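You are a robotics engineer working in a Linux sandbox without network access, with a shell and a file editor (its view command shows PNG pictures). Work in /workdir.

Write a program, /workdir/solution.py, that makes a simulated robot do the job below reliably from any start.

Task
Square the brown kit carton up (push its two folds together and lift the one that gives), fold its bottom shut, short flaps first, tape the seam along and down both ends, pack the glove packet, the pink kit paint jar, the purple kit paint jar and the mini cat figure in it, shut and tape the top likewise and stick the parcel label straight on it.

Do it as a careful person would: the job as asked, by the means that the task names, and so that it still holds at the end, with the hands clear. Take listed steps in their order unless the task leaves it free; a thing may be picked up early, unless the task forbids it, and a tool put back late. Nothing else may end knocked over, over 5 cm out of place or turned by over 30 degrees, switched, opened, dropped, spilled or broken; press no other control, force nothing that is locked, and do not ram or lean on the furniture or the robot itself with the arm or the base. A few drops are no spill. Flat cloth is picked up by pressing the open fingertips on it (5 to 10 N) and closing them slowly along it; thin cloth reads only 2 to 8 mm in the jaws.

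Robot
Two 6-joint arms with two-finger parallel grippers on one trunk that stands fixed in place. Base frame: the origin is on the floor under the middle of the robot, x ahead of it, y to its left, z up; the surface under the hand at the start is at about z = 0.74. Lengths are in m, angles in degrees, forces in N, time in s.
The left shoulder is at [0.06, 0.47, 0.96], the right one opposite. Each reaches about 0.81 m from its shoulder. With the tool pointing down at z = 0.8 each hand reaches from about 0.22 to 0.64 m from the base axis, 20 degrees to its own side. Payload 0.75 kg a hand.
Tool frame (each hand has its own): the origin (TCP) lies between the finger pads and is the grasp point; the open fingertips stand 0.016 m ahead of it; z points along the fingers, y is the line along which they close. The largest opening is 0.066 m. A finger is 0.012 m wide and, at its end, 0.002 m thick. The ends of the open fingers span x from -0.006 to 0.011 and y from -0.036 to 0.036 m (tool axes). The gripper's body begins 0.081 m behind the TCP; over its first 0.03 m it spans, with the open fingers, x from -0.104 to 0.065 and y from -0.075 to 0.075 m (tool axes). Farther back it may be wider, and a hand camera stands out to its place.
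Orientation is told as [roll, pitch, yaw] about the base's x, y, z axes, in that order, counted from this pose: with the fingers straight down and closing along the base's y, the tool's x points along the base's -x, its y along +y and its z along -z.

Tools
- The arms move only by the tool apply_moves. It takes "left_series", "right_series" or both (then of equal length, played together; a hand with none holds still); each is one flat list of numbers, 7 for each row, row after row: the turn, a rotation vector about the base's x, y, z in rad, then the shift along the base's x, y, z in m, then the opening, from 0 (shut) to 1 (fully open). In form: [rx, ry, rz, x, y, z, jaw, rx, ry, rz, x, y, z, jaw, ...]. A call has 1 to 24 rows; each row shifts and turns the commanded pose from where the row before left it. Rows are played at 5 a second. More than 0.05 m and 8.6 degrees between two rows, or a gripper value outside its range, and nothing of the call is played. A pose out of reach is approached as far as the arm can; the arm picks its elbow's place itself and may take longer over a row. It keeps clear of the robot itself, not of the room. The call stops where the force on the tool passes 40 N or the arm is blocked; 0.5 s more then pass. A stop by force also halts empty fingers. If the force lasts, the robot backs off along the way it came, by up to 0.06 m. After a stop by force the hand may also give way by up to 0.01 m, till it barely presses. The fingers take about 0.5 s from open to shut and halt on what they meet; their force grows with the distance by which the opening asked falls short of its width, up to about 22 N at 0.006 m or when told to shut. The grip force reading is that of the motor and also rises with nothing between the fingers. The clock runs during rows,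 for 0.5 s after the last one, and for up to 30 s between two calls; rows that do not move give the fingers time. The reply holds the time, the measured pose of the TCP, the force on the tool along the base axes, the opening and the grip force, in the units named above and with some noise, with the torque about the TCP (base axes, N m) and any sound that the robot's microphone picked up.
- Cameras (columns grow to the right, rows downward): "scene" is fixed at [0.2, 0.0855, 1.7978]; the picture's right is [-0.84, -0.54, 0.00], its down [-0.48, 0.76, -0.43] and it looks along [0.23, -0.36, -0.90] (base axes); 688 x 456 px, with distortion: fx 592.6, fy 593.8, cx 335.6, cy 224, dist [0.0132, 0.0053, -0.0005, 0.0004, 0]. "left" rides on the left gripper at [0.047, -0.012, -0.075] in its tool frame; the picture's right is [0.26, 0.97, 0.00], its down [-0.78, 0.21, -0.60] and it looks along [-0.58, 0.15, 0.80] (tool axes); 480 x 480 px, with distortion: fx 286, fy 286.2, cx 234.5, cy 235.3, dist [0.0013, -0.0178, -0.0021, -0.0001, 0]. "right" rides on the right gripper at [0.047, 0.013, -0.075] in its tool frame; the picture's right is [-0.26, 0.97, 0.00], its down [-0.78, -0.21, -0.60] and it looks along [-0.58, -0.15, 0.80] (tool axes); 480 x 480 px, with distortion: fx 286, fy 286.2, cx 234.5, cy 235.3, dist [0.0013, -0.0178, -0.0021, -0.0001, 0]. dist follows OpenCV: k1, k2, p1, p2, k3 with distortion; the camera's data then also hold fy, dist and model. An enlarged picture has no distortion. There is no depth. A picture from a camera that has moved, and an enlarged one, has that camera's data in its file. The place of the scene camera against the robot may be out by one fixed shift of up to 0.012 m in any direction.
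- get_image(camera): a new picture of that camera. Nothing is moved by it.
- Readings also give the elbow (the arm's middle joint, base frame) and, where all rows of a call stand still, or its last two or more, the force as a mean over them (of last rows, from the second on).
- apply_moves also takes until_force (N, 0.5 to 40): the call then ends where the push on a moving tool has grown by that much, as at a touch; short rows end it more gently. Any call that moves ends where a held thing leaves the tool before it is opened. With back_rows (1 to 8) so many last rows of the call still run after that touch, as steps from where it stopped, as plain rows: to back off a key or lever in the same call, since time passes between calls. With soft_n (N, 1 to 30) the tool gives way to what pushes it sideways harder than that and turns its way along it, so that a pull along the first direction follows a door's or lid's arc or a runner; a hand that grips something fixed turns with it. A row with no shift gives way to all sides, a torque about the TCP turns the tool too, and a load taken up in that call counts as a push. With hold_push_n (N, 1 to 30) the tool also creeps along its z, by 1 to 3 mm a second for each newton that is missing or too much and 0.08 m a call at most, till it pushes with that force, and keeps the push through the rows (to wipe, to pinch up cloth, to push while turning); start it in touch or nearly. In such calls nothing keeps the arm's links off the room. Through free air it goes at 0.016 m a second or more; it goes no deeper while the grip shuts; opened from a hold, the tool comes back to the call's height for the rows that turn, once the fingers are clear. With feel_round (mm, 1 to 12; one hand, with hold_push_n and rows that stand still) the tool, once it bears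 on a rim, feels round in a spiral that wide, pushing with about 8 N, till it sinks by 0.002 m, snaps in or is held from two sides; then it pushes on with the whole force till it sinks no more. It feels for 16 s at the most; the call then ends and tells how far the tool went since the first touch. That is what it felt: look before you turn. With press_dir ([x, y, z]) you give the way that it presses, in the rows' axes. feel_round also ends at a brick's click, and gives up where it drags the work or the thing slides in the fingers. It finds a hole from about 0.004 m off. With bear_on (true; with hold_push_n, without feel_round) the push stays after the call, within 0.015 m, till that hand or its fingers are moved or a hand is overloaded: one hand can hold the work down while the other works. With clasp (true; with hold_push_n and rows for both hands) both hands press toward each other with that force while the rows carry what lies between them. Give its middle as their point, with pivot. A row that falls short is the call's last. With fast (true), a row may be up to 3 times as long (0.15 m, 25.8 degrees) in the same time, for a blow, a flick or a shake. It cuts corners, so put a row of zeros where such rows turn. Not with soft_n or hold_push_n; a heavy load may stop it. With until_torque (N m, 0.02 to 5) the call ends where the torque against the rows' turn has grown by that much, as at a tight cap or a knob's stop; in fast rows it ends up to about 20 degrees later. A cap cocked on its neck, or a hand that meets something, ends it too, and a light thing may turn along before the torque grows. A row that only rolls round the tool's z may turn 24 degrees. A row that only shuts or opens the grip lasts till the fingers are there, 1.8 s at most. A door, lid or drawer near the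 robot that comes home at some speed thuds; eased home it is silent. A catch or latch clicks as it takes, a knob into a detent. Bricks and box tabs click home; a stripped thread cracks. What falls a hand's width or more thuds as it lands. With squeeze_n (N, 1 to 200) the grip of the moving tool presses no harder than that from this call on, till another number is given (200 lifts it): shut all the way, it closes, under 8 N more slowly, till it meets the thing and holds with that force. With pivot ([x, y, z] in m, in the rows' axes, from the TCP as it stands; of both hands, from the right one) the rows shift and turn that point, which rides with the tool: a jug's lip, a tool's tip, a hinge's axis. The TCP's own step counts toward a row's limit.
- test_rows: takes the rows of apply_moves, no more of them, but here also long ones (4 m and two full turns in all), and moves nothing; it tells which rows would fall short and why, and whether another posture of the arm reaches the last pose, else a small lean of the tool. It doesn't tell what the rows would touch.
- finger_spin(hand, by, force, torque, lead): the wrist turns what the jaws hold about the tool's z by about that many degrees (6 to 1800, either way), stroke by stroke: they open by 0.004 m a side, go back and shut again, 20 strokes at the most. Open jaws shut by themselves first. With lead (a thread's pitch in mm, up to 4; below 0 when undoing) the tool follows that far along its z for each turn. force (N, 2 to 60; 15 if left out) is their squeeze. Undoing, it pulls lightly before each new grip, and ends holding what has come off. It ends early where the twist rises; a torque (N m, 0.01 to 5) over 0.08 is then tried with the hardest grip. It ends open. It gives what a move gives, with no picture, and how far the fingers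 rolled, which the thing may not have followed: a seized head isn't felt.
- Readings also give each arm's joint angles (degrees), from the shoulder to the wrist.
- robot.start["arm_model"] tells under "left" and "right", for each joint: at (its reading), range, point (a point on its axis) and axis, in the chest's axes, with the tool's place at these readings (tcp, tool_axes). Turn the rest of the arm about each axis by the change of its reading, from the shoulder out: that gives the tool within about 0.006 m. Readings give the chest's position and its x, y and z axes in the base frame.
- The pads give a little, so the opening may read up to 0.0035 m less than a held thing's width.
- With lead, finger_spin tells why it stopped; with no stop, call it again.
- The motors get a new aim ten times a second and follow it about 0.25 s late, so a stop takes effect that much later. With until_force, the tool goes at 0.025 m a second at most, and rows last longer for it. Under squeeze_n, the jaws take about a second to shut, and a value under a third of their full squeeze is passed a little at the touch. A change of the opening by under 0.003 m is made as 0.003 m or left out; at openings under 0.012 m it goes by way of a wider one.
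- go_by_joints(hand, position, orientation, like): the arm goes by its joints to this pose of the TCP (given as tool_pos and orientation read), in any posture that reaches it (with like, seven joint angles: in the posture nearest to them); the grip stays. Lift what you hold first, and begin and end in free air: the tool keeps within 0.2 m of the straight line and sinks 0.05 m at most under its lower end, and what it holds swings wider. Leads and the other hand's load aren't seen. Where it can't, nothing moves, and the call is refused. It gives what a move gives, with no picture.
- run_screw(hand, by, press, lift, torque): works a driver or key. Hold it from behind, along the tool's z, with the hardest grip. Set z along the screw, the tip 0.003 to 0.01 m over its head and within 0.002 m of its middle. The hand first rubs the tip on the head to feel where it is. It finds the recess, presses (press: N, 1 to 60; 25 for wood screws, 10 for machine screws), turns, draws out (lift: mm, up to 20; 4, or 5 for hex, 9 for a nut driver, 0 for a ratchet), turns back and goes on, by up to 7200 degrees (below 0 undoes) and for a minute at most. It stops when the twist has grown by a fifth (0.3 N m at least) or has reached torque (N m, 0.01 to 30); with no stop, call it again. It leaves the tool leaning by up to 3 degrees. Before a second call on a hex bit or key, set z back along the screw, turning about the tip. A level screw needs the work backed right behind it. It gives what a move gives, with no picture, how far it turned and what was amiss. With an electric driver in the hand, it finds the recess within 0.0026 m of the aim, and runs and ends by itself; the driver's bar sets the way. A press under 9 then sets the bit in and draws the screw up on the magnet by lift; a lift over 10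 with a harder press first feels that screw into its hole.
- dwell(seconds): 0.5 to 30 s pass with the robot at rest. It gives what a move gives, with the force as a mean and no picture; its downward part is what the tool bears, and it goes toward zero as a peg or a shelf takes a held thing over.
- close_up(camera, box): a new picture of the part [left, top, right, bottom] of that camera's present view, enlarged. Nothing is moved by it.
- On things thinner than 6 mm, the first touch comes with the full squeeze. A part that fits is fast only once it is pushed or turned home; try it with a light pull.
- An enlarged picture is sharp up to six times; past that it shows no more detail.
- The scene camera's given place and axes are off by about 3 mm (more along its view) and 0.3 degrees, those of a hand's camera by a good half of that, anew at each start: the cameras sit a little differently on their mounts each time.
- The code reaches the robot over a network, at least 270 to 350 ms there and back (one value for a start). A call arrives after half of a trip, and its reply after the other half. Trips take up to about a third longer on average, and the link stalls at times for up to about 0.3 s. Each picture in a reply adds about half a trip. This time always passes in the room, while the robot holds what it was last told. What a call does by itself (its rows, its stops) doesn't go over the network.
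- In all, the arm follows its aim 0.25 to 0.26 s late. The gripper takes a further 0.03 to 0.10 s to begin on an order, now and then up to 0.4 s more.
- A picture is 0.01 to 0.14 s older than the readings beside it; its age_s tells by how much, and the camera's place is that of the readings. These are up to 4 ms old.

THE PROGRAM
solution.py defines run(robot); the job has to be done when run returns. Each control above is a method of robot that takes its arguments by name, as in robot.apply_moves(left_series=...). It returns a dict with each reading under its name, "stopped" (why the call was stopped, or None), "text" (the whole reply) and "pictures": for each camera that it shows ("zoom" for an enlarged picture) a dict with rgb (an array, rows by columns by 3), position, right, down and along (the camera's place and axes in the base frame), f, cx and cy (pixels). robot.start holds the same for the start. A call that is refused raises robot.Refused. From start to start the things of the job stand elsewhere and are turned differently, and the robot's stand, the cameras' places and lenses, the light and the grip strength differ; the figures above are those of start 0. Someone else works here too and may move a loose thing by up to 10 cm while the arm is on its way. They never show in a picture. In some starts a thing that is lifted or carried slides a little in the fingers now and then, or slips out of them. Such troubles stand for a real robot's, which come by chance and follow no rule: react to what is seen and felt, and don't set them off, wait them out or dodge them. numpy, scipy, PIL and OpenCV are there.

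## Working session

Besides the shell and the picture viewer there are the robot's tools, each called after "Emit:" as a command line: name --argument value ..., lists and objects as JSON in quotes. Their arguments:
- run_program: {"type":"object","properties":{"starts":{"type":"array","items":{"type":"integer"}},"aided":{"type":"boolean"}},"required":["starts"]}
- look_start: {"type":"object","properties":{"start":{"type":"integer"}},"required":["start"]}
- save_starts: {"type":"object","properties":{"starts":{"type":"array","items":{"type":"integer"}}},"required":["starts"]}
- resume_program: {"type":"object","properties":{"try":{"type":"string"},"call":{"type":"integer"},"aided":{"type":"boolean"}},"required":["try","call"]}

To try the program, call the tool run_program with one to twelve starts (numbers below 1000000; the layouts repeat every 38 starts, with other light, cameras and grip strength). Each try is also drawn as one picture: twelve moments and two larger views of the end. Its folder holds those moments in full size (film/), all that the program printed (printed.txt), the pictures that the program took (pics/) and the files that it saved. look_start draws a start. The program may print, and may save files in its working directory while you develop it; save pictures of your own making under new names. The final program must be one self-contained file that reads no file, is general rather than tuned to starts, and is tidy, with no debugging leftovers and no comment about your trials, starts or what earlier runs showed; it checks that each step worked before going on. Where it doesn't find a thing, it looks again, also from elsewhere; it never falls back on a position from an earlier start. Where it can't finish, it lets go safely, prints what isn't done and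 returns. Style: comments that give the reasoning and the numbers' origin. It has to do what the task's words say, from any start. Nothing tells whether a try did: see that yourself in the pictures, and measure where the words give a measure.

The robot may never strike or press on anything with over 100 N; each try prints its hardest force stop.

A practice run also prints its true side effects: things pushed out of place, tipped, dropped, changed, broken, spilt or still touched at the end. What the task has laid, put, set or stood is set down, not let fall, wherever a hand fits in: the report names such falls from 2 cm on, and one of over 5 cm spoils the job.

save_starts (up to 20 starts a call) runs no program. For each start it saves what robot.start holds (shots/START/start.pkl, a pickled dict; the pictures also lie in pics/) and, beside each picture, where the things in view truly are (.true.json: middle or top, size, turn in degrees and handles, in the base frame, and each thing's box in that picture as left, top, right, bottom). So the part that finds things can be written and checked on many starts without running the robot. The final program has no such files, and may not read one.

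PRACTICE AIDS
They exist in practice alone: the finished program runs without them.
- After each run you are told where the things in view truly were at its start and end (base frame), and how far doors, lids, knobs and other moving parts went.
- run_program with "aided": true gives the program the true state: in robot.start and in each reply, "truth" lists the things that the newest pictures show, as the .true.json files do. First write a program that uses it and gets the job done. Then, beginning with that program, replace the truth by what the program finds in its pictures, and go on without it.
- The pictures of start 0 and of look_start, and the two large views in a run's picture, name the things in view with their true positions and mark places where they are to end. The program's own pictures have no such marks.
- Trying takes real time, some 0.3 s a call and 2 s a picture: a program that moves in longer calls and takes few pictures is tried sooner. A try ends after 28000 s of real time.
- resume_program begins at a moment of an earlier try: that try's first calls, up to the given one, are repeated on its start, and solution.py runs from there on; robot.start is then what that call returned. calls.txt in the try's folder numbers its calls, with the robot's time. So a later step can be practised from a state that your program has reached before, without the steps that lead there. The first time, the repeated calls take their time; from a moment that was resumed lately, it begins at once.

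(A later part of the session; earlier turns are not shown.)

```bash
cd /workdir; cat src/e_eyes.py src/g_fold.py src/h_pack.py
```

```text
PACKET, PINK, PURPLE, CAT, FEEDER, GUN = 'glove packet', 'pink jar', 'purple jar', 'cat figure', 'label feeder', 'tape gun'
SIZES = {PACKET: (0.09, 0.048, 0.026), PINK: (0.048, 0.048, 0.05), PURPLE: (0.048, 0.048, 0.05), CAT: (0.048, 0.031, 0.077)}
GUN_SIZE = (0.38, 0.15, 0.06)
JAR = [(1, ring(0, 0.0158, 0.025)), (-0.8, ring(0.0162, 0.022, 0.025))]
# For each thing: the height of its frame, the turns to try, and its pattern, measured in close-ups.
# The feeder's frame is that of the label, which juts out toward -y. The gun's is its roll's.
LOOKS = {
    PINK: (0.025, [0], [('pink', *patch) for patch in JAR]),
    PURPLE: (0.025, [0], [('purple', *patch) for patch in JAR]),
    PACKET: (0.013, range(0, 360, 10), [('blue', 0.8, border(-0.045, 0.045, 0, 0.024, 0.013, -0.004, 0.002)),
                                        ('blue', -0.6, border(-0.045, 0.045, -0.024, 0, 0.013, -0.004, 0.002)),
                                        ('light', 0.5, border(-0.045, 0.045, -0.024, 0, 0.013, -0.004, 0.002)),
                                        ('light', -0.5, border(-0.045, 0.045, -0.024, 0, 0.013, 0.004, 0.002))]),
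    FEEDER: (0.075, range(0, 360, 6), [('light', 1, border(-0.038, 0.038, -0.057, 0.057, 0, -0.005, 0.0025)),
                                       ('light', -0.7, border(-0.038, 0.038, -0.057, 0.057, 0, 0.005, 0.0025)),
                                       ('light', -0.3, rectangle(-0.055, 0.055, 0.06, 0.08, 0, 0.005))]),
    GUN: (0.029, range(0, 360, 5), [('red', 0.4, ring(0.026, 0.037, 0.025, 0.003)), ('orange', 0.3, ring(0.039, 0.05, 0.025, 0.003)),
                                    ('red', 0.4, rectangle(-0.185, -0.07, -0.034, -0.015, 0)),
                                    ('red', -0.2, rectangle(-0.185, -0.07, -0.054, -0.036, 0)),
                                    ('red', -0.2, rectangle(-0.185, -0.07, -0.013, 0.005, 0))])}
# The cat is as grey as the table and shows only by its shape, here in mm: head, body, muzzle,
# ears, arms and legs.
CAT_PARTS = np.array([[(0, 1.5, 19), (17.5, 14.7, 12.5)], [(0, 2.5, -9), (13.5, 12.5, 18.5)], [(0, -11, 14), (6, 5, 5)]]
                     + [[(sign * x, 1.5, z), half] for sign in (-1, 1) for x, z, half in (
                         (12.5, 34, (6, 3, 9)), (18.5, -10.5, (6, 5, 10)), (8, -27, (5, 9, 11.5)))]) / 1000
# Each hand looks from these places (x, y, height) at these spots on the table, with its wrist
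# rolled by so much. They differ in all the joints, so that each joint's error shows.
SURVEY = {'left': [((0.27, 0.27, 1.10), (0.42, 0.28), 0), ((0.36, 0.27, 1.09), (0.54, 0.14), 60),
                   ((0.45, 0.17, 1.04), (0.47, -0.12), 60), ((0.42, 0.07, 1.08), (0.52, -0.12), 120),
                   ((0.30, 0.03, 1.02), (0.42, -0.22), -120), ((0.26, 0.12, 1.08), (0.42, -0.04), 0)],
          'right': [((0.30, -0.52, 1.09), (0.47, -0.60), 0), ((0.44, -0.46, 1.06), (0.46, -0.62), 120),
                    ((0.47, -0.42, 1.05), (0.45, -0.20), 60), ((0.42, -0.14, 1.07), (0.52, 0.0), -120),
                    ((0.29, -0.12, 1.05), (0.45, -0.25), 120), ((0.27, -0.33, 1.10), (0.44, -0.22), 0)]}


def box_points(size):
    x, y, z = np.asarray(size) / 2
    return solid((-z, -x, x, -y, y), (z, -x, x, -y, y), 0.012)


class Eyes(Body):
    def __init__(self, robot):
        super().__init__(robot)
        self.box = None
        self.things = {}
        self.overhead = View(robot.start['pictures']['scene'])
        self.overhead_fix = np.eye(4)
        self.mounts = {side: inv(arm.read_pose) @ camera_pose(robot.start['pictures'][side])
                       for side, arm in self.arms.items()}
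        self.mount_fix = dict.fromkeys(HANDS, np.eye(4))

    def around(self, without=()):
        boxes = [thing for name, thing in self.things.items() if name not in without]
        return boxes + (self.box.parts(without) if self.box else [])

    def aim_camera(self, side, eye, target, roll):
        """The tool's pose for a look at the target, which is kept above the fingers in the picture."""
        along = unit(np.subtract(target, eye))
        outward = unit((np.asarray(eye) - SHOULDER[side]) * vec(1, 1, 0))
        right = unit(np.cross(rot(along, roll) @ (outward + Z), along))
        axes = rot(right, -16) @ np.column_stack([right, np.cross(along, right), along])
        return pose(eye, axes) @ inv(self.mounts[side])

    def view(self, picture, side=None):
        """A picture with its camera's corrected pose, and with the robot masked out."""
        view = View(picture)
        if side:
            q = ik(side, view.given @ inv(self.mounts[side]))
            view.side, view.q = side, self.arms[side].q if q is None else q
        self.place_camera(view)
        for arm in self.arms.values():
            if arm.side == side:
                for finger in finger_points(arm.width):
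                    view.hide(at(arm.true_pose(view.q), finger), 8)
            else:
                view.hide_balls(at(arm.tcp, hand_points(arm.side, arm.width)[::3]), 0.016)
                view.hide_balls(np.vstack([link_points(arm.side, arm.q + arm.zero), SHOULDER[arm.side] - 0.06 * Z]), 0.055)
        view.balance()
        return view

    def place_camera(self, view):
        side = view.side
        view.T = (self.arms[side].true_pose(view.q) @ self.mounts[side] @ self.mount_fix[side] if side
                  else self.overhead_fix @ view.given)

    def calibrate(self, views):
        """Fits the errors of the arms and cameras, so that all views agree on the flat carton's
        edges. The spreads are those that the robot's description gives, in degrees and mm."""
        arm_spread = [0.7, 0.4, 0.4, 2.5, 1.5, 2.5] + [3] * 3 + [0.15] * 3 + [1.5] * 3 + [0.2] * 3
        spread = vec(30, 30, 10, *[8] * 3, *[0.3] * 3, *arm_spread * 2)
        edges, first = flat_edges(), self.flat

        def adopt(p):
            self.flat = slid(first, p[:3] * (0.001, 0.001, 1))
            self.overhead_fix = nudge(p[3:9], self.overhead.given[:3, 3])
            for (side, arm), (zero, base, mount) in zip(self.arms.items(), p[9:].reshape(2, 3, 6)):
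                arm.zero, arm.base, self.mount_fix[side] = zero, nudge(base, SHOULDER[side]), nudge(mount)
            for view in views:
                self.place_camera(view)

        def misses(p):
            adopt(p)
            points = at(self.flat, edges[:, 0])
            return [((view.pixels(points[found]) - pixels[found]) * normals[found]).sum(1)
                    for view, (found, pixels, normals) in zip(views, steps)]

        def costs(p):
            # Edges that were mistaken for others weigh little; neighbours share their errors.
            miss, scale = np.concatenate(misses(p)), reach / 5
            return np.r_[np.sign(miss) * scale * np.sqrt(np.log1p((miss / scale) ** 2)) / 2, p / spread]

        p = np.zeros(len(spread))
        images = [tint(view, 'brown') * np.exp(np.minimum(view.colours[..., 0], 0)) for view in views]
        for reach in (40, 25, 12, 5, 3):
            adopt(p)
            steps = [find_steps(view, image, at(self.flat, edges), reach, 0.15) for view, image in zip(views, images)]
            p = least_squares(costs, p, x_scale=spread, max_nfev=6).x
        good = [(view.side, (np.abs(miss) < 1).sum()) for view, miss in zip(views, misses(p))]
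        self.fit = p, misses(p), steps
        return all(sum(count for other, count in good if other == side) > 100 for side in HANDS)
# ---------------------------------------------------------------- folding
# A crease springs back by up to 58 degrees. A short flap therefore stays shut only if it has
# been pressed far into the carton; the long ones can't be, and are held until they are taped.

LONG = {'left': 'left', 'right': 'right'}  # which hand takes which flap
SHORT = {'left': 'near', 'right': 'far'}


class Folder(Eyes):
    def pinch(self, side, name, later=(), beside=None):
        """Takes a flap from above, in a way that allows the carton these later poses."""
        hinge = self.box.hinge(name, self.box.flaps[name])

        def path(lean, tilt, sign):
            T = hinge @ fingers((0, BOARD / 2, 0.044), -Z + tan(lean) * X - tan(tilt) * Y, sign * Y)
            return [shifted(T, 0.05 * hinge[:3, 2]), T] + [K @ inv(self.box.frame) @ T for K in later]

        options = product((0, 12, -12, 24, -24, 34, -34, 44, -44), (0, 12), (1, -1))
        above, T = path(*self.best(side, path, options, self.around([name]), 0.04, beside))[:2]
        self.travel(side, above, self.around(), 0.04)
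        self.settle(side)
        self.move({side: T}, speed=0.08)
        self.grip(side, 0, rest=2, squeeze_n=200)

    def let_go(self, *sides):
        self.play({}, jaws=dict.fromkeys(sides, 0.04), rest=1)
        self.move({side: shifted(self.arms[side].goal, 0.06 * Z) for side in sides})

    def drag(self, sides, stations):
        """Slides the carton through these poses by the flaps that are pinched."""
        frames = [self.box.frame] + list(stations)
        frames = [between(A, B, k / 4) for A, B in zip(frames, frames[1:]) for k in range(1, 5)]
        holds = {side: inv(self.box.frame) @ self.arms[side].goal for side in sides}
        self.move({side: [K @ hold for K in frames] for side, hold in holds.items()}, speed=0.07, turn=25)
        self.box.frame = frames[-1]

    def shift_box(self, stations):
        """With a short flap in either hand the carton follows exactly, also when it is full."""
        for side, name in SHORT.items():
            self.pinch(side, name, stations)
        self.drag(HANDS, stations)
        self.let_go(*HANDS)
        self.find_box()

    def bend(self, flaps, angles, radius, leans, along=0 * X, inside=False):
        """Turns flaps through these angles with shut fingers and holds them till the creases set.

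        A fingertip doesn't slide on the board, so it follows the arc of one point of the flap.
        leans gives how far the finger leans outward at the first and at the last angle."""
        axes, paths, starts = self.box.frame[:3, :3], {}, {}
        for side, name in flaps.items():
            out = SIDES[name][0]

            def poses(more, aside, turn, some=angles[::3] + angles[-1:]):
                path = []
                for angle in some:
                    share = np.clip((angle - angles[0]) / (angles[-1] - angles[0]) * 1.4 - 0.4, 0, 1)
                    lean = leans[0] + more + share * (leans[1] - leans[0] - more)
                    tip = self.box.on_flap(name, angle, radius, np.cross(out, Z) @ along, -BOARD * inside)
                    down = Z + out * tan(lean) + np.cross(out, Z) * tan(aside)
                    path.append(fingers(tip, -axes @ down, axes @ rot(Z, turn) @ X))
                return path

            def clear(*way):
                # Where the flap hangs outward, the finger comes from beside its free edge.
                hang = 0 if inside else (FLAP - radius) * sin(max(-angles[0], 0)) * 1.6
                return shifted(poses(*way, angles[:1])[0], axes @ out * (-0.025 if inside else 0.03 + hang))

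            options = product((0, 10), (0, 15, -15, 30, -30, 40, -40), range(0, 360, 45))
            way = self.best(side, lambda *way: [clear(*way)] + poses(*way), options,
                            self.around(flaps.values()), beside=paths.get('left'))
            paths[side], starts[side] = poses(*way, angles), clear(*way)
        for side in flaps:
            self.travel(side, starts[side], self.around(), 0)
        self.settle(*flaps)
        self.trace(paths)
        self.call('dwell', seconds=8)
        rest = np.sign(angles[-1]) * (abs(angles[-1]) - 17) / 1.445  # measured on these creases
        back = [k for k in range(len(angles) - 1) if abs(angles[k] - angles[-1]) < 80][::-2]
        self.move({side: [path[k] for k in back] + [shifted(path[back[-1]], 0.07 * Z)]
                   for side, path in paths.items()}, speed=0.08)
        self.box.flaps.update(dict.fromkeys(flaps.values(), rest))

    def fold_short(self, flaps, along=0 * X, last=157):
        # The finger leans outward to clear the upright flap's edge, and ends upright inside.
        self.bend(flaps, (0, 15, 30, 42, 54, 64, 72, 80, 88, 100, 115, 130, 142, last), 0.046, (15, -8), along)

    def pin(self, spots, leans, turns, without, beside=None):
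        """Presses the carton on the table with the left fingertip at one of these spots."""
        def place(spot, lean, aside, turn, rise):
            return self.box.frame @ fingers(spot + rise * Z, -(Z - Y * tan(lean) + X * tan(aside)), rot(Z, turn) @ X)

        options = product(spots, leans, (0, 20, 35), turns)
        way = self.best('left', lambda *way: [place(*way, 0.03), place(*way, 0.012)], options, self.around(without), 0, beside)
        self.travel('left', place(*way, 0.03), self.around(), 0)
        self.settle('left')
        self.move({'left': place(*way, -0.018)}, speed=0.05)

    def fold_long(self):
        """Both hands push against each other, so the carton stays where it is."""
        first = min(self.box.flaps['left'], self.box.flaps['right'], 0)
        self.bend(LONG, tuple(np.linspace(first, 90, int((90 - first) / 14) + 2)), 0.055, (25 - first / 3, 30), 0.03 * X)

    def splay(self):
        """The hand is wider than the carton, so the long flaps have to hang outward."""
        self.bend(LONG, (0, -20, -40, -60, -80, -98), 0.06, (15, 20), inside=True)


# ---------------------------------------------------------------- packing
# The short flaps sweep through both ends of the carton when they are pressed in. Only the flat
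# packet may lie there; the jars and the cat stand in a row across the middle. The packet goes
# in tilted by 15 degrees, which keeps the hand's rail off the short flap above it.

FLOOR = -HEIGHT - 0.0005  # in the middle; the short flaps raise it by a board at the ends
PLACES = {
    PACKET: [pose((0.046 * end, y, FLOOR + BOARD + 0.0195), rot(Y, -15 * end) @ rot(Z, 90))
             for end in (-1, 1) for y in (0.012, -0.012)],
    PINK: [pose((0, 0.047, FLOOR + 0.025), rot(Z, yaw)) for yaw in (90, 70, 110)],
    PURPLE: [pose((0, -0.047, FLOOR + 0.025), rot(Z, yaw)) for yaw in (90, 70, 110)],
    CAT: [pose((0, 0, FLOOR + 0.0385))]}
# How far over its middle each is held, and the squeeze in N; the packet is of thin card.
HOLDS = {PACKET: (0.013, 7), PINK: (0.019, 14), PURPLE: (0.019, 14), CAT: (0.0275, 10)}


class Packer(Folder):
    def plan_carry(self, side, name, goals, leans):
        """The room, the two tool poses and the goal of the best way to bring a thing to a goal."""
        frame, size = self.things[name]
        boxes, width = self.around([name]), min(size[1] + 0.018, OPENING)
        yaws = range(0, 360, 20) if name in (PINK, PURPLE) else (0, 180)
        picks = [frame @ pose(R=rot(Z, yaw)) for yaw in yaws]
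        puts = [goal @ pose(R=rot(Z, yaw)) for goal in goals for yaw in (0, 180)]
        plans = []
        for lean in leans:
            hold = tool(HOLDS[name][0] * Z, rot(Y, lean) @ -Z, Y)
            (a, pick), (b, put) = (self.rate(side, [[shifted(K @ hold, rise * Z), K @ hold] for K in frames], boxes, w)
                                   for frames, rise, w in ((picks, 0.07, width), (puts, 0.1, size[1] + 0.008)))
            if min(a, b) > 0.004:
                plans.append((min(a, b, 0.015) - 1e-4 * abs(lean), picks[pick] @ hold, puts[put] @ hold, puts[put]))
        return max(plans, key=lambda plan: plan[0], default=(-1,))

    def descend(self, side, T, speed=0.08):
        """Goes straight to T from a settled pose, and tells whether nothing was in the way."""
        free = self.move({side: T}, speed=speed) and norm(self.arms[side].lag) < 0.009
        if free:
            self.settle(side, tries=2)
        return free

    def carry(self, side, name, goals, leans):
        """Picks a thing up, sets it down at one of the goals and tells whether it got there."""
        arm, size = self.arms[side], self.things[name][1]
        for _ in range(4):
            room, *plan = self.plan_carry(side, name, goals, leans)
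            if room < 0:
                return False
            pick, put, goal = plan
            self.travel(side, shifted(pick, 0.07 * Z), self.around(), min(size[1] + 0.018, OPENING))
            self.settle(side)
            if self.check_place(side, name) < 0.004:
                break
        held = self.descend(side, pick)
        if held:
            self.grip(side, 0, rest=3, squeeze_n=HOLDS[name][1])
            held = abs(arm.width - size[1]) < 0.01
        if held:
            frame = self.things.pop(name)[0]
            arm.load = at(inv(pick) @ frame, box_points(size))
            held = self.shift(side, 0.07 * Z) and self.travel(side, shifted(put, 0.115 * Z), self.around())
            self.settle(side)
            held = held and self.descend(side, shifted(put, 0.01 * Z))
            held = held and self.move({side: shifted(put, -0.001 * Z)}, speed=0.03)
            self.things[name] = pose(goal[:3, 3], rot(Z, heading(goal[:3, 0]))), size
        # The fingers open wide only when they are over the neighbours, before the hand goes up.
        self.grip(side, arm.width + 0.011, rest=2)
        self.shift(side, 0.007 * Z)
        self.grip(side, min(arm.width + 0.02, OPENING))
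        arm.load = np.zeros((0, 3))
        self.shift(side, 0.11 * Z)
        return held

    def pack(self):
        for name, places in PLACES.items():
            self.carry('left', name, [self.box.frame @ place for place in places], (0, 8, -8, 16, -16, 24, -24))
            self.things.pop(name)
```

```bash
cd /workdir; cat src/i_tape.py src/x_dev.py exp/aid.py dev/mk.py
```

```text
# ---------------------------------------------------------------- taping
# The gun's frame lies in the middle of its roll: x points to its head, and z is up as it lies
# on the table. Its measures are from close-ups. The fingers lean toward the handle's end, so
# that a longer part of their pads bears on it and the gun doesn't droop.

ROLLER, ROLLER_RADIUS = vec(0.105, -0.06, 0), 0.012
GUN_HOLD = tool((-0.085, -0.0245, -0.008), X * sin(31) - Z * cos(31), Y)
RING = np.array([[cos(a), sin(a), 0] for a in range(0, 360, 12)])
GUN_POINTS = np.vstack([ring + z * Z for z in (-0.029, 0, 0.029) for ring in (0.054 * RING, ROLLER + 0.012 * RING[::3])]
                       + [np.linspace((-0.06, y, z), (-0.187, y, z), 10) for y in (-0.035, -0.012) for z in (-0.015, 0.015)]
                       + [np.linspace((0.04, -0.01, z), (0.094, -0.033, z), 5) for z in (-0.029, 0.029)])
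# The faces that the tape runs over: where the roller's axle is at their upper edge or middle,
# the way along it, and the outward normal.
END, TOP = LENGTH / 2 + BOARD + ROLLER_RADIUS, BOARD + ROLLER_RADIUS
FAR_END, SEAM, NEAR_END = (-END * X, Z, -X), (TOP * Z, X, Z), (END * X, Z, X)


class Taper(Packer):
    def over_gun(self, frame, rises):
        """Joint angles over the grip on the lying gun. The wrist is nearly straight there, and would
        whirl on an upright line, so its joints are kept still and the tool tips a little instead."""
        T = frame @ GUN_HOLD
        q = self.right.joints_for(T)
        if q is None:
            raise Trouble('the tape gun is out of reach')
        miss = lambda arm, rise: self.right.true_pose(np.r_[arm, q[3:]])[:3, 3] - T[:3, 3] - rise * Z
        return [np.r_[least_squares(miss, q[:3], args=(rise,)).x, q[3:]] for rise in rises]

    def take_gun(self):
        down = self.over_gun(self.things[GUN][0], np.linspace(0.08, 0, 9))
        self.travel('right', self.right.true_pose(down[0]), self.around([GUN]), 0.05)
        self.settle('right')
        self.play({'right': down})
        self.grip('right', 0.028, rest=1)
        self.grip('right', 0, rest=3, squeeze_n=200)
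        self.things.pop(GUN)
        self.right.load = at(inv(GUN_HOLD), GUN_POINTS)
        self.play({'right': down[::-1]})

    def return_gun(self):
        down = self.over_gun(self.gun_home, np.r_[0.08, 0.06, 0.04, 0.03, 0.02, np.linspace(0.014, -0.002, 5)])
        self.travel('right', self.right.true_pose(down[0]), self.around())
        self.settle('right')
        self.play({'right': down})
        self.grip('right', 0.05, rest=2)
        self.right.load = np.zeros((0, 3))
        self.things[GUN] = self.gun_home, GUN_SIZE
        self.play({'right': down[3::-1]})

    def hold_seam(self):
        """Presses both long flaps shut near their near end, with one finger on each."""
        box, axes = self.box, self.box.frame[:3, :3]

        def tips(angle):
            return box.on_flap('left', angle, 0.058, -0.06), box.on_flap('right', angle, 0.058, 0.06)

        def place(lean, sign, angle, rise=0.0):
            return fingers(np.mean(tips(angle), 0) + rise * Z, -axes @ (Z + X * tan(lean)), sign * axes @ Y)

        way = self.best('left', lambda *way: [place(*way, 50, 0.03), place(*way, 90)],
                        product((30, 40, 46), (1, -1)), self.around(SIDES), 0.05)
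        self.travel('left', place(*way, 50, 0.03), self.around(), 0.064)
        self.settle('left')
        for angle, rise in ((53, 0), (65, 0), (78, 0), (90, 0), (90, -0.015)):
            self.move({'left': place(*way, angle, rise)}, speed=0.05, jaws={'left': norm(np.subtract(*tips(angle))) - 0.002})
        box.flaps.update(left=90, right=90)

    def gun_on(self, face, along, slope, off=0.0):
        """The tool's pose with the roller that far along a face and off it; slope is the angle by
        which the handle rises from the direction of the near end."""
        origin, way, out = face
        handle = X * cos(slope) + Z * sin(slope)
        R = np.column_stack([-handle, np.cross(handle, Y), Y])
        return self.box.frame @ pose(origin + way * along + out * off - R @ ROLLER, R) @ GUN_HOLD

    def roll(self, face, along, slope, off):
        """Goes there, makes up for the lag along the face and gives the sounds that were heard."""
        self.heard.clear()
        T = self.gun_on(face, along, slope, off)
        self.move({'right': shifted(T, self.extra)}, speed=0.06)
        self.short = at(T @ inv(GUN_HOLD), ROLLER) - at(self.right.tcp @ inv(GUN_HOLD), ROLLER)
        out = self.box.frame[:3, :3] @ face[2]
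        self.extra = self.extra + 0.6 * (self.short - out * (out @ self.short) * (off < 0.015))
        self.extra *= min(1, 0.02 / max(norm(self.extra), 1e-9))
        return list(self.heard)

    def slope_for(self, face, span, slopes):
        """The first of these slopes at which the arm takes the gun over that span with ease."""
        def ease(slope):
            ends = [self.right.joints_for(self.gun_on(face, along, slope)) for along in span]
            return min(-1 if q is None else min(slack('right', q + self.right.zero), 0.05) for q in ends)

        slope = max(slopes, key=ease)
        if ease(slope) < 0.005:
            raise Trouble('the tape gun cannot reach the seam')
        return slope

    def bring_gun(self, face, along, slope):
        self.extra = np.zeros(3)
        self.travel('right', self.gun_on(face, along, slope, 0.025), self.around())
        self.settle('right')

    def stroke(self, face, span, slope, press):
        """Rolls along a span and yields each sound with the place where it was heard. The tape rips
        once for each 2 cm that stick, and snaps where it starts anew after a gap."""
        for along in np.linspace(*span, int(abs(span[1] - span[0]) / 0.009) + 2):
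            for sound in self.roll(face, along, slope, -press):
                yield along, sound

    def tape_up(self, face, slope):
        """Tapes an end from below: two lengths on the wall, and a third rip round its edge."""
        for attempt in range(4):
            low, rips = -0.023 - 0.006 * attempt, 0
            self.roll(face, low, slope, 0.018)
            for along, sound in self.stroke(face, (low, 0.013 + 0.004 * attempt), slope, 0.036 + 0.004 * attempt):
                rips = rips + 1 if sound == 'rip' else 0
                if rips == 3:
                    return
            self.roll(face, 0.01, slope, 0.018)
        raise Trouble('the tape does not stick to the end of the carton')

    def tape_down(self, slope):
        """Takes the strip on down the near end and tells whether it stuck for two lengths. This
        push can slide the carton, so it grows only till the tape is heard."""
        self.roll(NEAR_END, 0.04, slope, 0.022)
        sounds = self.roll(NEAR_END, -0.01, slope, 0.02)
        for press in (0, 0.009, 0.018, 0.027, 0.036):
            sounds += self.roll(NEAR_END, -0.01, slope, -press)
            if sounds:
                break
        for along in (-0.019, -0.027, -0.035, -0.043):
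            if len(sounds) < 2:
                press = min(press + 0.009, 0.036)
                sounds += self.roll(NEAR_END, along, slope, -press)
        # A roller that has slipped on to the top rips too, but it can't sink.
        return sounds == ['rip', 'rip'] and self.short[2] > -0.009

    def tape_seam(self, span, slope, press):
        """Goes back and presses harder from where the tape snapped or stayed silent."""
        for attempt in range(4):
            good = span[0]
            self.roll(SEAM, span[0], slope, 0.022)
            for along, sound in self.stroke(SEAM, span, slope, press + 0.005 * attempt):
                if along > good + 0.05 or sound == 'snap' and (along > span[0] or not attempt):
                    break
                good = along
            else:
                along = span[1]
            self.roll(SEAM, along, slope, 0.022)
            if along == span[1] and good > along - 0.04:
                return
            span = max(good - 0.03, -0.082), span[1]
        raise Trouble('the tape does not stick to the seam')

    def tape(self):
        """Tapes up the far end, along the seam and down the near end. The wrist can't turn the gun
        all that way, so there are two strips, which overlap by 3 cm. The gun yields in the jaws
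        by up to 6 degrees, which is 2 cm at the roller, so the tape's way is checked by ear."""
        first = self.slope_for(FAR_END, (-0.03, 0.05), (140, 132, 124, 116))
        last = self.slope_for(NEAR_END, (-0.03, 0.03), (22, 29, 36))
        self.bring_gun(FAR_END, -0.023, first)
        self.tape_up(FAR_END, first)
        self.roll(FAR_END, 0.015, first, 0.0)
        self.roll(FAR_END, 0.05, first - 8, -0.01)
        slope = self.slope_for(SEAM, (-0.09, 0), (100, 108))
        self.tape_seam((-0.08, 0.005), slope, 0.015)
        # The blade cuts once the roller is 9 cm from the last place where the tape sticks.
        self.roll(SEAM, -0.05, slope + 5, 0.11)
        # The tape now holds the flaps, so the left hand can leave the seam to the gun.
        self.shift('left', 0.05 * Z)
        self.travel('left', HOME['left'], self.around())
        slope = self.slope_for(SEAM, (-0.02, 0.13), (45, 38, 52))
        self.bring_gun(SEAM, -0.015, slope)
        self.pin([vec(x, -0.058, BOARD) for x in (0.03, 0.06)], (20, 35, 45), range(0, 360, 45), SIDES,
                 [self.gun_on(SEAM, x, slope) for x in (-0.02, 0.05, 0.12)] + [self.gun_on(NEAR_END, -0.02, last)])
        self.tape_seam((-0.015, 0.118), slope, 0.031)
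        if not self.tape_down(last):
            self.roll(NEAR_END, 0.01, last, 0.022)
            self.tape_up(NEAR_END, last)
        self.roll(NEAR_END, 0.0, last, 0.02)
        self.roll(NEAR_END, 0.12, last + 10, 0.025)
        self.shift('left', 0.06 * Z)
import pickle,warnings,base64,itertools
TOPCLASS=[c for c in list(globals().values()) if isinstance(c,type) and issubclass(c,Body)][-1]
warnings.simplefilter('ignore')
V=vec
KEEP=('things','gun_home','extra','eye','label','places')
def r3(v,n=3): return np.round(np.asarray(v,float),n).tolist() if n else np.round(v).astype(int).tolist()
def log(*a):
    with open('log.txt','a') as f: print(*a,file=f)
def rpy(p,o): return pose(p,Rotation.from_euler('xyz',o,degrees=True).as_matrix()@DOWN)
class Bot(TOPCLASS):
    def __init__(s,robot,state=None):
        s.n=0; s.truth={}; s.mem={}; TOPCLASS.__init__(s,robot)
        if state:
            for h in HANDS:
                s.arms[h].__dict__.update(state['arms'][h])
                if s.arms[h].base.shape!=(4,4): s.arms[h].base=np.eye(4)
                s.arms[h].__dict__.setdefault('load',np.zeros((0,3)))
            s.n,s.truth,s.mem=state['n'],state['truth'],state['mem']; s.__dict__.update(state.get('own',{}))
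            if 'box' in state: s.box=Box(None); s.box.__dict__.update(state['box'])
        else: s.mem['cam']={k:v for k,v in robot.start['pictures']['scene'].items() if k!='rgb'}
        s.note(robot.start)
    def watch(s):
        log(s.n,'L',r3(s.left.lag*1e3,0),'R',r3(s.right.lag*1e3,0),' '.join(f"{''.join(w[0] for w in k.split()[:2])}={t['now']:.0f}" for k,t in sorted(s.truth.items()) if 'now' in t and t['n']==s.n and (s.mem.get('end','bottom') in k or k=='left wall')))
    def rate(s,*a,**k):
        s.found=TOPCLASS.rate(s,*a,**k); return s.found
    def best(s,side,make,*a,**k):
        o=TOPCLASS.best(s,side,make,*a,**k); log(s.n,'best',side,o,r3(s.found[0]),r3(s.arms[side].joints_for(make(*o)[0]),0)); return o
    def trace(s,*a,**k):
        s.tr=True; r=TOPCLASS.trace(s,*a,**k); s.tr=False; return r
    def move(s,*a,**k):
        r=TOPCLASS.move(s,*a,**k)
        if getattr(s,'tr',0) and s.mem.get('verbose',1): s.watch()
        return r
    def jump(s,side,q):
        r=TOPCLASS.jump(s,side,q); log(s.n,'jump',side,r3(q,0),r); return r
    def usecal(s):
        for h in HANDS: s.arms[h].__dict__.update(CAL[h])
    def note(s,r):
        seen=set()
        for t in r.get('truth',[]):
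            k=t['name'].replace('brown kit carton ','')
            if 'jar' in k:
                c=[j for j in (k,k+'2') if j not in seen]; d=lambda j:norm(V(*s.truth[j]['centre'])-t['centre']) if j in s.truth else 0.04
                k=min(c,key=d)
            seen.add(k); s.truth[k]=dict(t,n=s.n)
    def ck(s,name):
        pickle.dump(dict(arms={h:s.arms[h].__dict__ for h in HANDS},n=s.n,truth=s.truth,mem=s.mem,own={k:v for k,v in s.__dict__.items() if k in KEEP},**(dict(box=s.box.__dict__) if s.box else {})),open(f'ck_{name}.pkl','wb')); log('CK',name,s.n)
    def call(s,name,**k):
        r=Body.call(s,name,**k); s.n+=1; s.note(r); s.last=r
        extra=[l for l in r['text'].split('\n') if l and not l.startswith(('left_','right_','chest','t:','taken')) and 'joints allow' not in l and 'of its own' not in l and 'so far' not in l and 'heard' not in l and l!=r['stopped']]
        if extra or r['stopped']: log(s.n,name,'!!',r['stopped'],extra)
        for c,p in (r.get('pictures') or {}).items():
            pickle.dump(dict(pic=p,cam=k.get('camera'),q={h:s.arms[h].q for h in HANDS},w={h:s.arms[h].width for h in HANDS},read={h:s.arms[h].read_pose for h in HANDS},truth=r.get('truth'),tag=getattr(s,'tag','')),open(f'shot_{s.n:03d}.pkl','wb'))
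        return r
    def say(s,tag,hands=HANDS):
        for h in hands:
            a=s.arms[h]; log(s.n,tag,h[0],r3(a.tcp[:3,3]),'lag',r3(a.lag*1e3,0),r3(np.degrees(turn_between(a.goal,a.tcp)),0),'F',r3(a.force,0),'w',a.width,'q',r3(a.q,0))
    def angles(s,tag=''):
        log(s.n,tag,' '.join(f"{''.join(w[0] for w in k.split()[:2]) if 'flap' in k else k.split()[0]}={t['now']:.1f}" for k,t in sorted(s.truth.items()) if 'now' in t and t['n']==s.n),[(t['centre'],t['yaw'],t['tilt']) for k,t in s.truth.items() if k=='brown kit carton' and t['n']==s.n])
    def pic(s,cam): return s.call('get_image',camera=cam)['pictures'][cam]
    def zoom(s,cam,box): return s.call('close_up',camera=cam,box=[int(b) for b in box])['pictures']['zoom']
    def look(s,P,r=0.2):
        c=s.mem['cam']; d=np.array(P)-c['position']; z=d@c['along']; u=c['cx']+c['f']*(d@c['right'])/z; v=c['cy']+c['f']*(d@c['down'])/z; k=c['f']*r/z
        return s.zoom('scene',[max(0,u-k*1.3),max(0,v-k),min(687,u+k*1.3),min(455,v+k)])
    def go(s,h,T,jaw=None,**k): return s.move({h:T},jaws=None if jaw is None else {h:jaw},**k)
    def by(s,h,d,**k): return s.go(h,shifted(s.arms[h].goal,d),**k)
    def jgo(s,jaws=None,**T):
        q={h:s.arms[h].joints_for(t) if t.shape==(4,4) else t for h,t in T.items()}
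        for h in q: assert q[h] is not None,(h,T[h])
        for h in q: s.swing(h,[q[h]],jaws=jaws)
    def touch(s,h,step=0.004,n=10,d=-Z):
        a=s.arms[h]; l0=a.lag@d
        for i in range(n):
            s.by(h,d*step)
            if l0-a.lag@d>0.0065: break
        s.say('touch',[h]); s.by(h,-d*(l0-a.lag@d-0.003))
def view_pose(h,c,target,up):
    sg=1 if h=='right' else -1
    al=unit([-0.58,-0.15*sg,0.80]); ri=unit([-0.26*sg,0.97,0]); ri=unit(ri-al*(al@ri)); dn=np.cross(al,ri)
    a=unit(np.array(target,float)-c); d=unit(np.array(up,float)-a*(a@np.array(up,float))); r=np.cross(d,a)
    R=np.column_stack([r,d,a])@np.column_stack([ri,dn,al]).T
    return pose(np.array(c)-R@V(0.047,0.013*sg,-0.075),R)
def gun_frame(c,yaw):
    R=rot(Z,yaw); return pose(V(c[0],c[1],0.769)+R@V(0.0365,0.009,0),R)
def gun_at(roller,s,phi):
    s=unit(s); h=s*cos(phi)+Z*sin(phi); w=np.cross(Z,s)
    R=np.column_stack([-h,np.cross(w,-h),w]); return pose(np.array(roller)-R@ROLLER,R)
def true_box(b):
    """x: left wall->right wall, y: toward the front wall, z: bottom->top; origin: middle of the body"""
    N={'brown kit carton':('centre',(0,0.07675,0))}
    for w,p in (('front',(0,0.075)),('back',(0,-0.075)),('left',(-0.11,0)),('right',(0.11,0))):
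        h=0.051 if w in ('front','back') else 0.047
        N[w+' top flap']=('pivot',(*p,h)); N[w+' bottom flap']=('pivot',(*p,-h))
        if w!='front': N[w+' wall']=('centre',(p[0]*1.016,p[1]*1.023,0))
    A,B=zip(*[(v[1],b.truth[k][v[0]]) for k,v in N.items() if k in b.truth and b.truth[k]['n']==b.n]); A,B=np.array(A),np.array(B)
    R=Rotation.align_vectors(B-B.mean(0),A-A.mean(0))[0].as_matrix()
    return pose(B.mean(0)-R@A.mean(0),R)
def hand(tip,z,y,c=(0.003,0,0.016)):
    T=tool(tip,z,y); return shifted(T,-T[:3,:3]@V(*c))
def sbox(b,tag=''):
    B=true_box(b); log(b.n,tag,'box',r3(B[:3,3]),'x',r3(B[:3,0],2),'z',r3(B[:3,2],2)); return B
def flap_tip(b,name,th,r=0.06,along=0,out=0.0):
    """point on the outer face of a flap that stands up, at angle th"""
    t=b.truth[name]; a=unit(V(*t['axis'])*V(1,1,0)); inward=np.cross(a,Z)
    return V(*t['pivot'])+a*along+r*(Z*cos(th)+inward*sin(th))+(0.0035+out)*(Z*sin(th)-inward*cos(th))
GRIP=tool(V(-0.085,-0.0245,-0.008),X*sin(31)-Z*cos(31),Y)
def take_gun(b):
    t=b.truth['red tape gun']; G=gun_frame(t['centre'],t['yaw'])@GRIP
    b.jgo(right=shifted(G,0.13*Z),jaws=dict(right=0.05)); b.go('right',shifted(G,0.06*Z)); b.settle('right'); b.go('right',G,speed=0.06); b.grip('right',0,rest=3,squeeze_n=200); b.say('gun',['right']); b.by('right',0.15*Z)
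def gun_err(b,tag=''):
    t=b.truth['red tape gun']; P=b.right.tcp@inv(GRIP)
    log(b.n,tag,'gun err(gun frame)',r3(1e3*(at(inv(P),V(*t['centre']))+V(0.0365,0.009,0)),0),'handle',r3(1e3*at(inv(P),V(*t['handles'][0])),0),t['n']==b.n,'lag',r3(b.right.lag*1e3,0),r3(np.degrees(turn_between(b.right.goal,b.right.tcp)),0),'w',b.right.width)
def lean(tip,h,a,yh,K=np.eye(4),c=(0.003,0,0.016)):
    R=K[:3,:3]; z=-(Z*cos(a)+rot(Z,h)@X*sin(a)); return hand(tip,R@z,R@rot(Z,yh)@X,c)
DRY=False
def true_rim(b,name='front bottom flap',side='left'):
    if DRY: return pose(V(0.41,-0.16,0.917),rot(Z,155))
    t=b.truth[name]; a=unit(V(*t['axis'])*V(1,1,0)); inward=np.cross(a,Z); y=inward if side=='left' else -inward
    if t['n']!=b.n: log('stale',name,t['n'],b.n)
    return pose(V(*t['pivot'])+0.075*inward,np.column_stack([np.cross(y,Z),y,Z]))
P=itertools.product
def rim2(b,dry,end='bottom'):
    if DRY: return dry
    g={w:b.truth[f'{w} {end} flap'] for w in ('front','back','left','right') if b.truth.get(f'{w} {end} flap',{}).get('n')==b.n}
    def inward(w): return np.cross(unit(V(*g[w]['axis'])*V(1,1,0)),Z)
    c=[(V(*g[u]['pivot'])+V(*g[w]['pivot']))/2+Z*dz for u,w,dz in (('front','back',0),('left','right',0.004)) if u in g and w in g]
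    if not c: c=[V(*g[w]['pivot'])+inward(w)*(0.075 if w in ('front','back') else 0.11)+Z*(0 if w in ('front','back') else 0.004) for w in g]
    L=[w for w in ('front','back') if w in g]
    x=np.cross(inward(L[0]),Z) if L else inward(list(g)[0])
    if x[1]-x[0]<0: x=-x
    K=pose(np.mean(c,0),rot(Z,heading(x))); log('rim',r3(K[:3,3]),round(heading(x)),list(g)); return K
def Wf(b):
    def W(tag): log(tag,'L',r3(b.left.lag*1e3,0),'R',r3(b.right.lag*1e3,0)); b.angles()
    return W
def flapF(b,name):
    t=b.truth[name]; a=unit(V(*t['axis'])); p=V(*t['pivot']); z=V(*t['centre'])-p; z=rot(a,2.6)@unit(z-a*(a@z))
    return pose(p,np.column_stack([a,np.cross(z,a),z]))
def rel(b,h,name):
    if not DRY: log('   tip on',name,r3(at(inv(flapF(b,name))@b.arms[h].tcp,V(0.003,0,0.016))*1e3,0),'F',r3(b.arms[h].force,0))
def gun_points():
    a=np.linspace(0,360,28,endpoint=False); ring=np.column_stack([cos(a),sin(a),0*a])
    P_=[ring*0.054+Z*w for w in (-0.029,0,0.029)]+[ROLLER+ring[::3]*0.012+Z*w for w in (-0.029,0,0.029)]
    P_+=[np.linspace((-0.06,v,w),(-0.187,v,w),10) for v in (-0.035,-0.012) for w in (-0.015,0.015)]
    P_+=[np.linspace((0.04,-0.01,w),(0.094,-0.033,w),5) for w in (-0.029,0.029)]
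    return np.vstack(P_)
class Aid(Bot):
    def tthing(s,name):
        J=sorted([t for k,t in s.truth.items() if 'jar' in k],key=lambda t:t['centre'][1])
        if name in (PINK,PURPLE):
            t=J[name==PURPLE] if name not in s.things else min(J,key=lambda t:norm(V(*t['centre'])-s.things[name][0][:3,3])+(s.n-t['n'])*1e-3)
        else: t=s.truth[{PACKET:'glove packet',CAT:'mini cat figure'}[name]]
        return pose(t['centre'],rot(Z,t['yaw'])),SIZES[name]
    def tsurvey(s):
        s.things={}
        for n in SIZES: s.things[n]=s.tthing(n)
        F=s.truth['label feeder']; s.things[FEEDER]=pose(F['centre'],rot(Z,F['yaw']))@pose((0,-0.012,0)),(0.12,0.145,0.077)
        t=s.truth['red tape gun']; s.gun_home=gun_frame(t['centre'],t['yaw']); s.things[GUN]=s.gun_home,GUN_SIZE
    def find_box(s):
        if DRY: return
        K=s.box.frame; s.look(K[:3,3],0.22); T=true_box(s); x=T[:3,0]*np.sign(T[:3,0]@K[:3,0])
        s.box.frame=pose((T[0,3],T[1,3],K[2,3]),rot(Z,heading(x))); log(s.n,'box',r3(T[:3,3]),round(heading(x),1),'off',r3(1e3*(T[:2,3]-K[:2,3]),0),round(wrap(heading(x)-heading(K[:3,0])),1)); s.angles()
    def check_place(s,side,name):
        s.pic(side); old=s.things[name][0]; s.things[name]=s.tthing(name); return norm(old[:3,3]-s.things[name][0][:3,3])
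    def inbox(s):
        log(s.n,'in box',[(k[:5],r3(1e3*at(inv(s.box.frame),V(*t['centre'])),0),round(wrap(t['yaw']-heading(s.box.frame[:3,0]),180)),t['tilt']) for k,t in s.truth.items() if ('jar' in k or 'cat' in k or 'glove' in k) and t['n']==s.n])
    def grip(s,side,width,**k):
        r=Bot.grip(s,side,width,**k)
        if DRY and width==0: s.arms[side].width=getattr(s,'dw',0)
        log(s.n,'grip',side,r3(width),'->',s.arms[side].width,'lag',r3(s.arms[side].lag*1e3,0)); return r
    def plan_carry(s,side,name,*a):
        s.dw=SIZES[name][1]; r=Bot.plan_carry(s,side,name,*a)
        log(s.n,'plan',name,r3(r[0]),*([] if r[0]<0 else [r3(r[3][:3,3]),'lean',round(np.degrees(np.arccos(-r[1][2,2]))),r3(s.arms[side].joints_for(r[1]),0),r3(s.arms[side].joints_for(r[2]),0)])); return r
    def roll(s,face,along,slope,off):
        r=Bot.roll(s,face,along,slope,off)
        if DRY: s.dn=getattr(s,'dn',0)+1; return ['rip']
        t=s.truth['red tape gun']; G=s.right.tcp@inv(GUN_HOLD); K=inv(s.box.frame)
        c=at(inv(G),V(*t['centre']))+V(0.0365,0.009,0); h=at(inv(G),V(*t['handles'][0])); h0=V(-0.13,-0.026,0)
        log(s.n,r3([along*1e3,slope,off*1e3],0),re.findall('heard:.*',s.last['text']),'rol',r3(1e3*at(K@G,ROLLER),0),'true',r3(1e3*at(K@G,ROLLER+c+(c-(h-h0))*0.8),0),'ex',r3(K[:3,:3]@s.extra*1e3,0),'lag',r3(K[:3,:3]@s.right.lag*1e3,0)); return r
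    def travel(s,side,*a,**k):
        r=Bot.travel(s,side,*a,**k)
        if side=='right' and len(s.right.load)>100 and not DRY: s.pic('scene')
        return r
"""mk.py exp/file.py [run_dir ckname]: builds solution.py from src/[a-w]*.py + the dev helpers + an experiment"""
import sys,pickle,base64,glob
src=''.join(open(f).read() for f in sorted(glob.glob('src/[a-w]_*.py')))+open('src/x_dev.py').read()+'\nSTATE=None\n'
if len(sys.argv)>2:
    d=glob.glob(f'runs/{sys.argv[2]}*')[0]
    st=pickle.load(open(f'{d}/ck_{sys.argv[3]}.pkl','rb'))
    src+=f'STATE=pickle.loads(base64.b64decode({base64.b64encode(pickle.dumps(st))!r}))\n'
    print('resume',d,'call',st['n'])
import os
src+='CAL=pickle.loads(base64.b64decode(%r))\n'%base64.b64encode(open('dev/cal35.pkl','rb').read())
open('solution.py','w').write(src+open('exp/aid.py').read()+open(sys.argv[1]).read())
```

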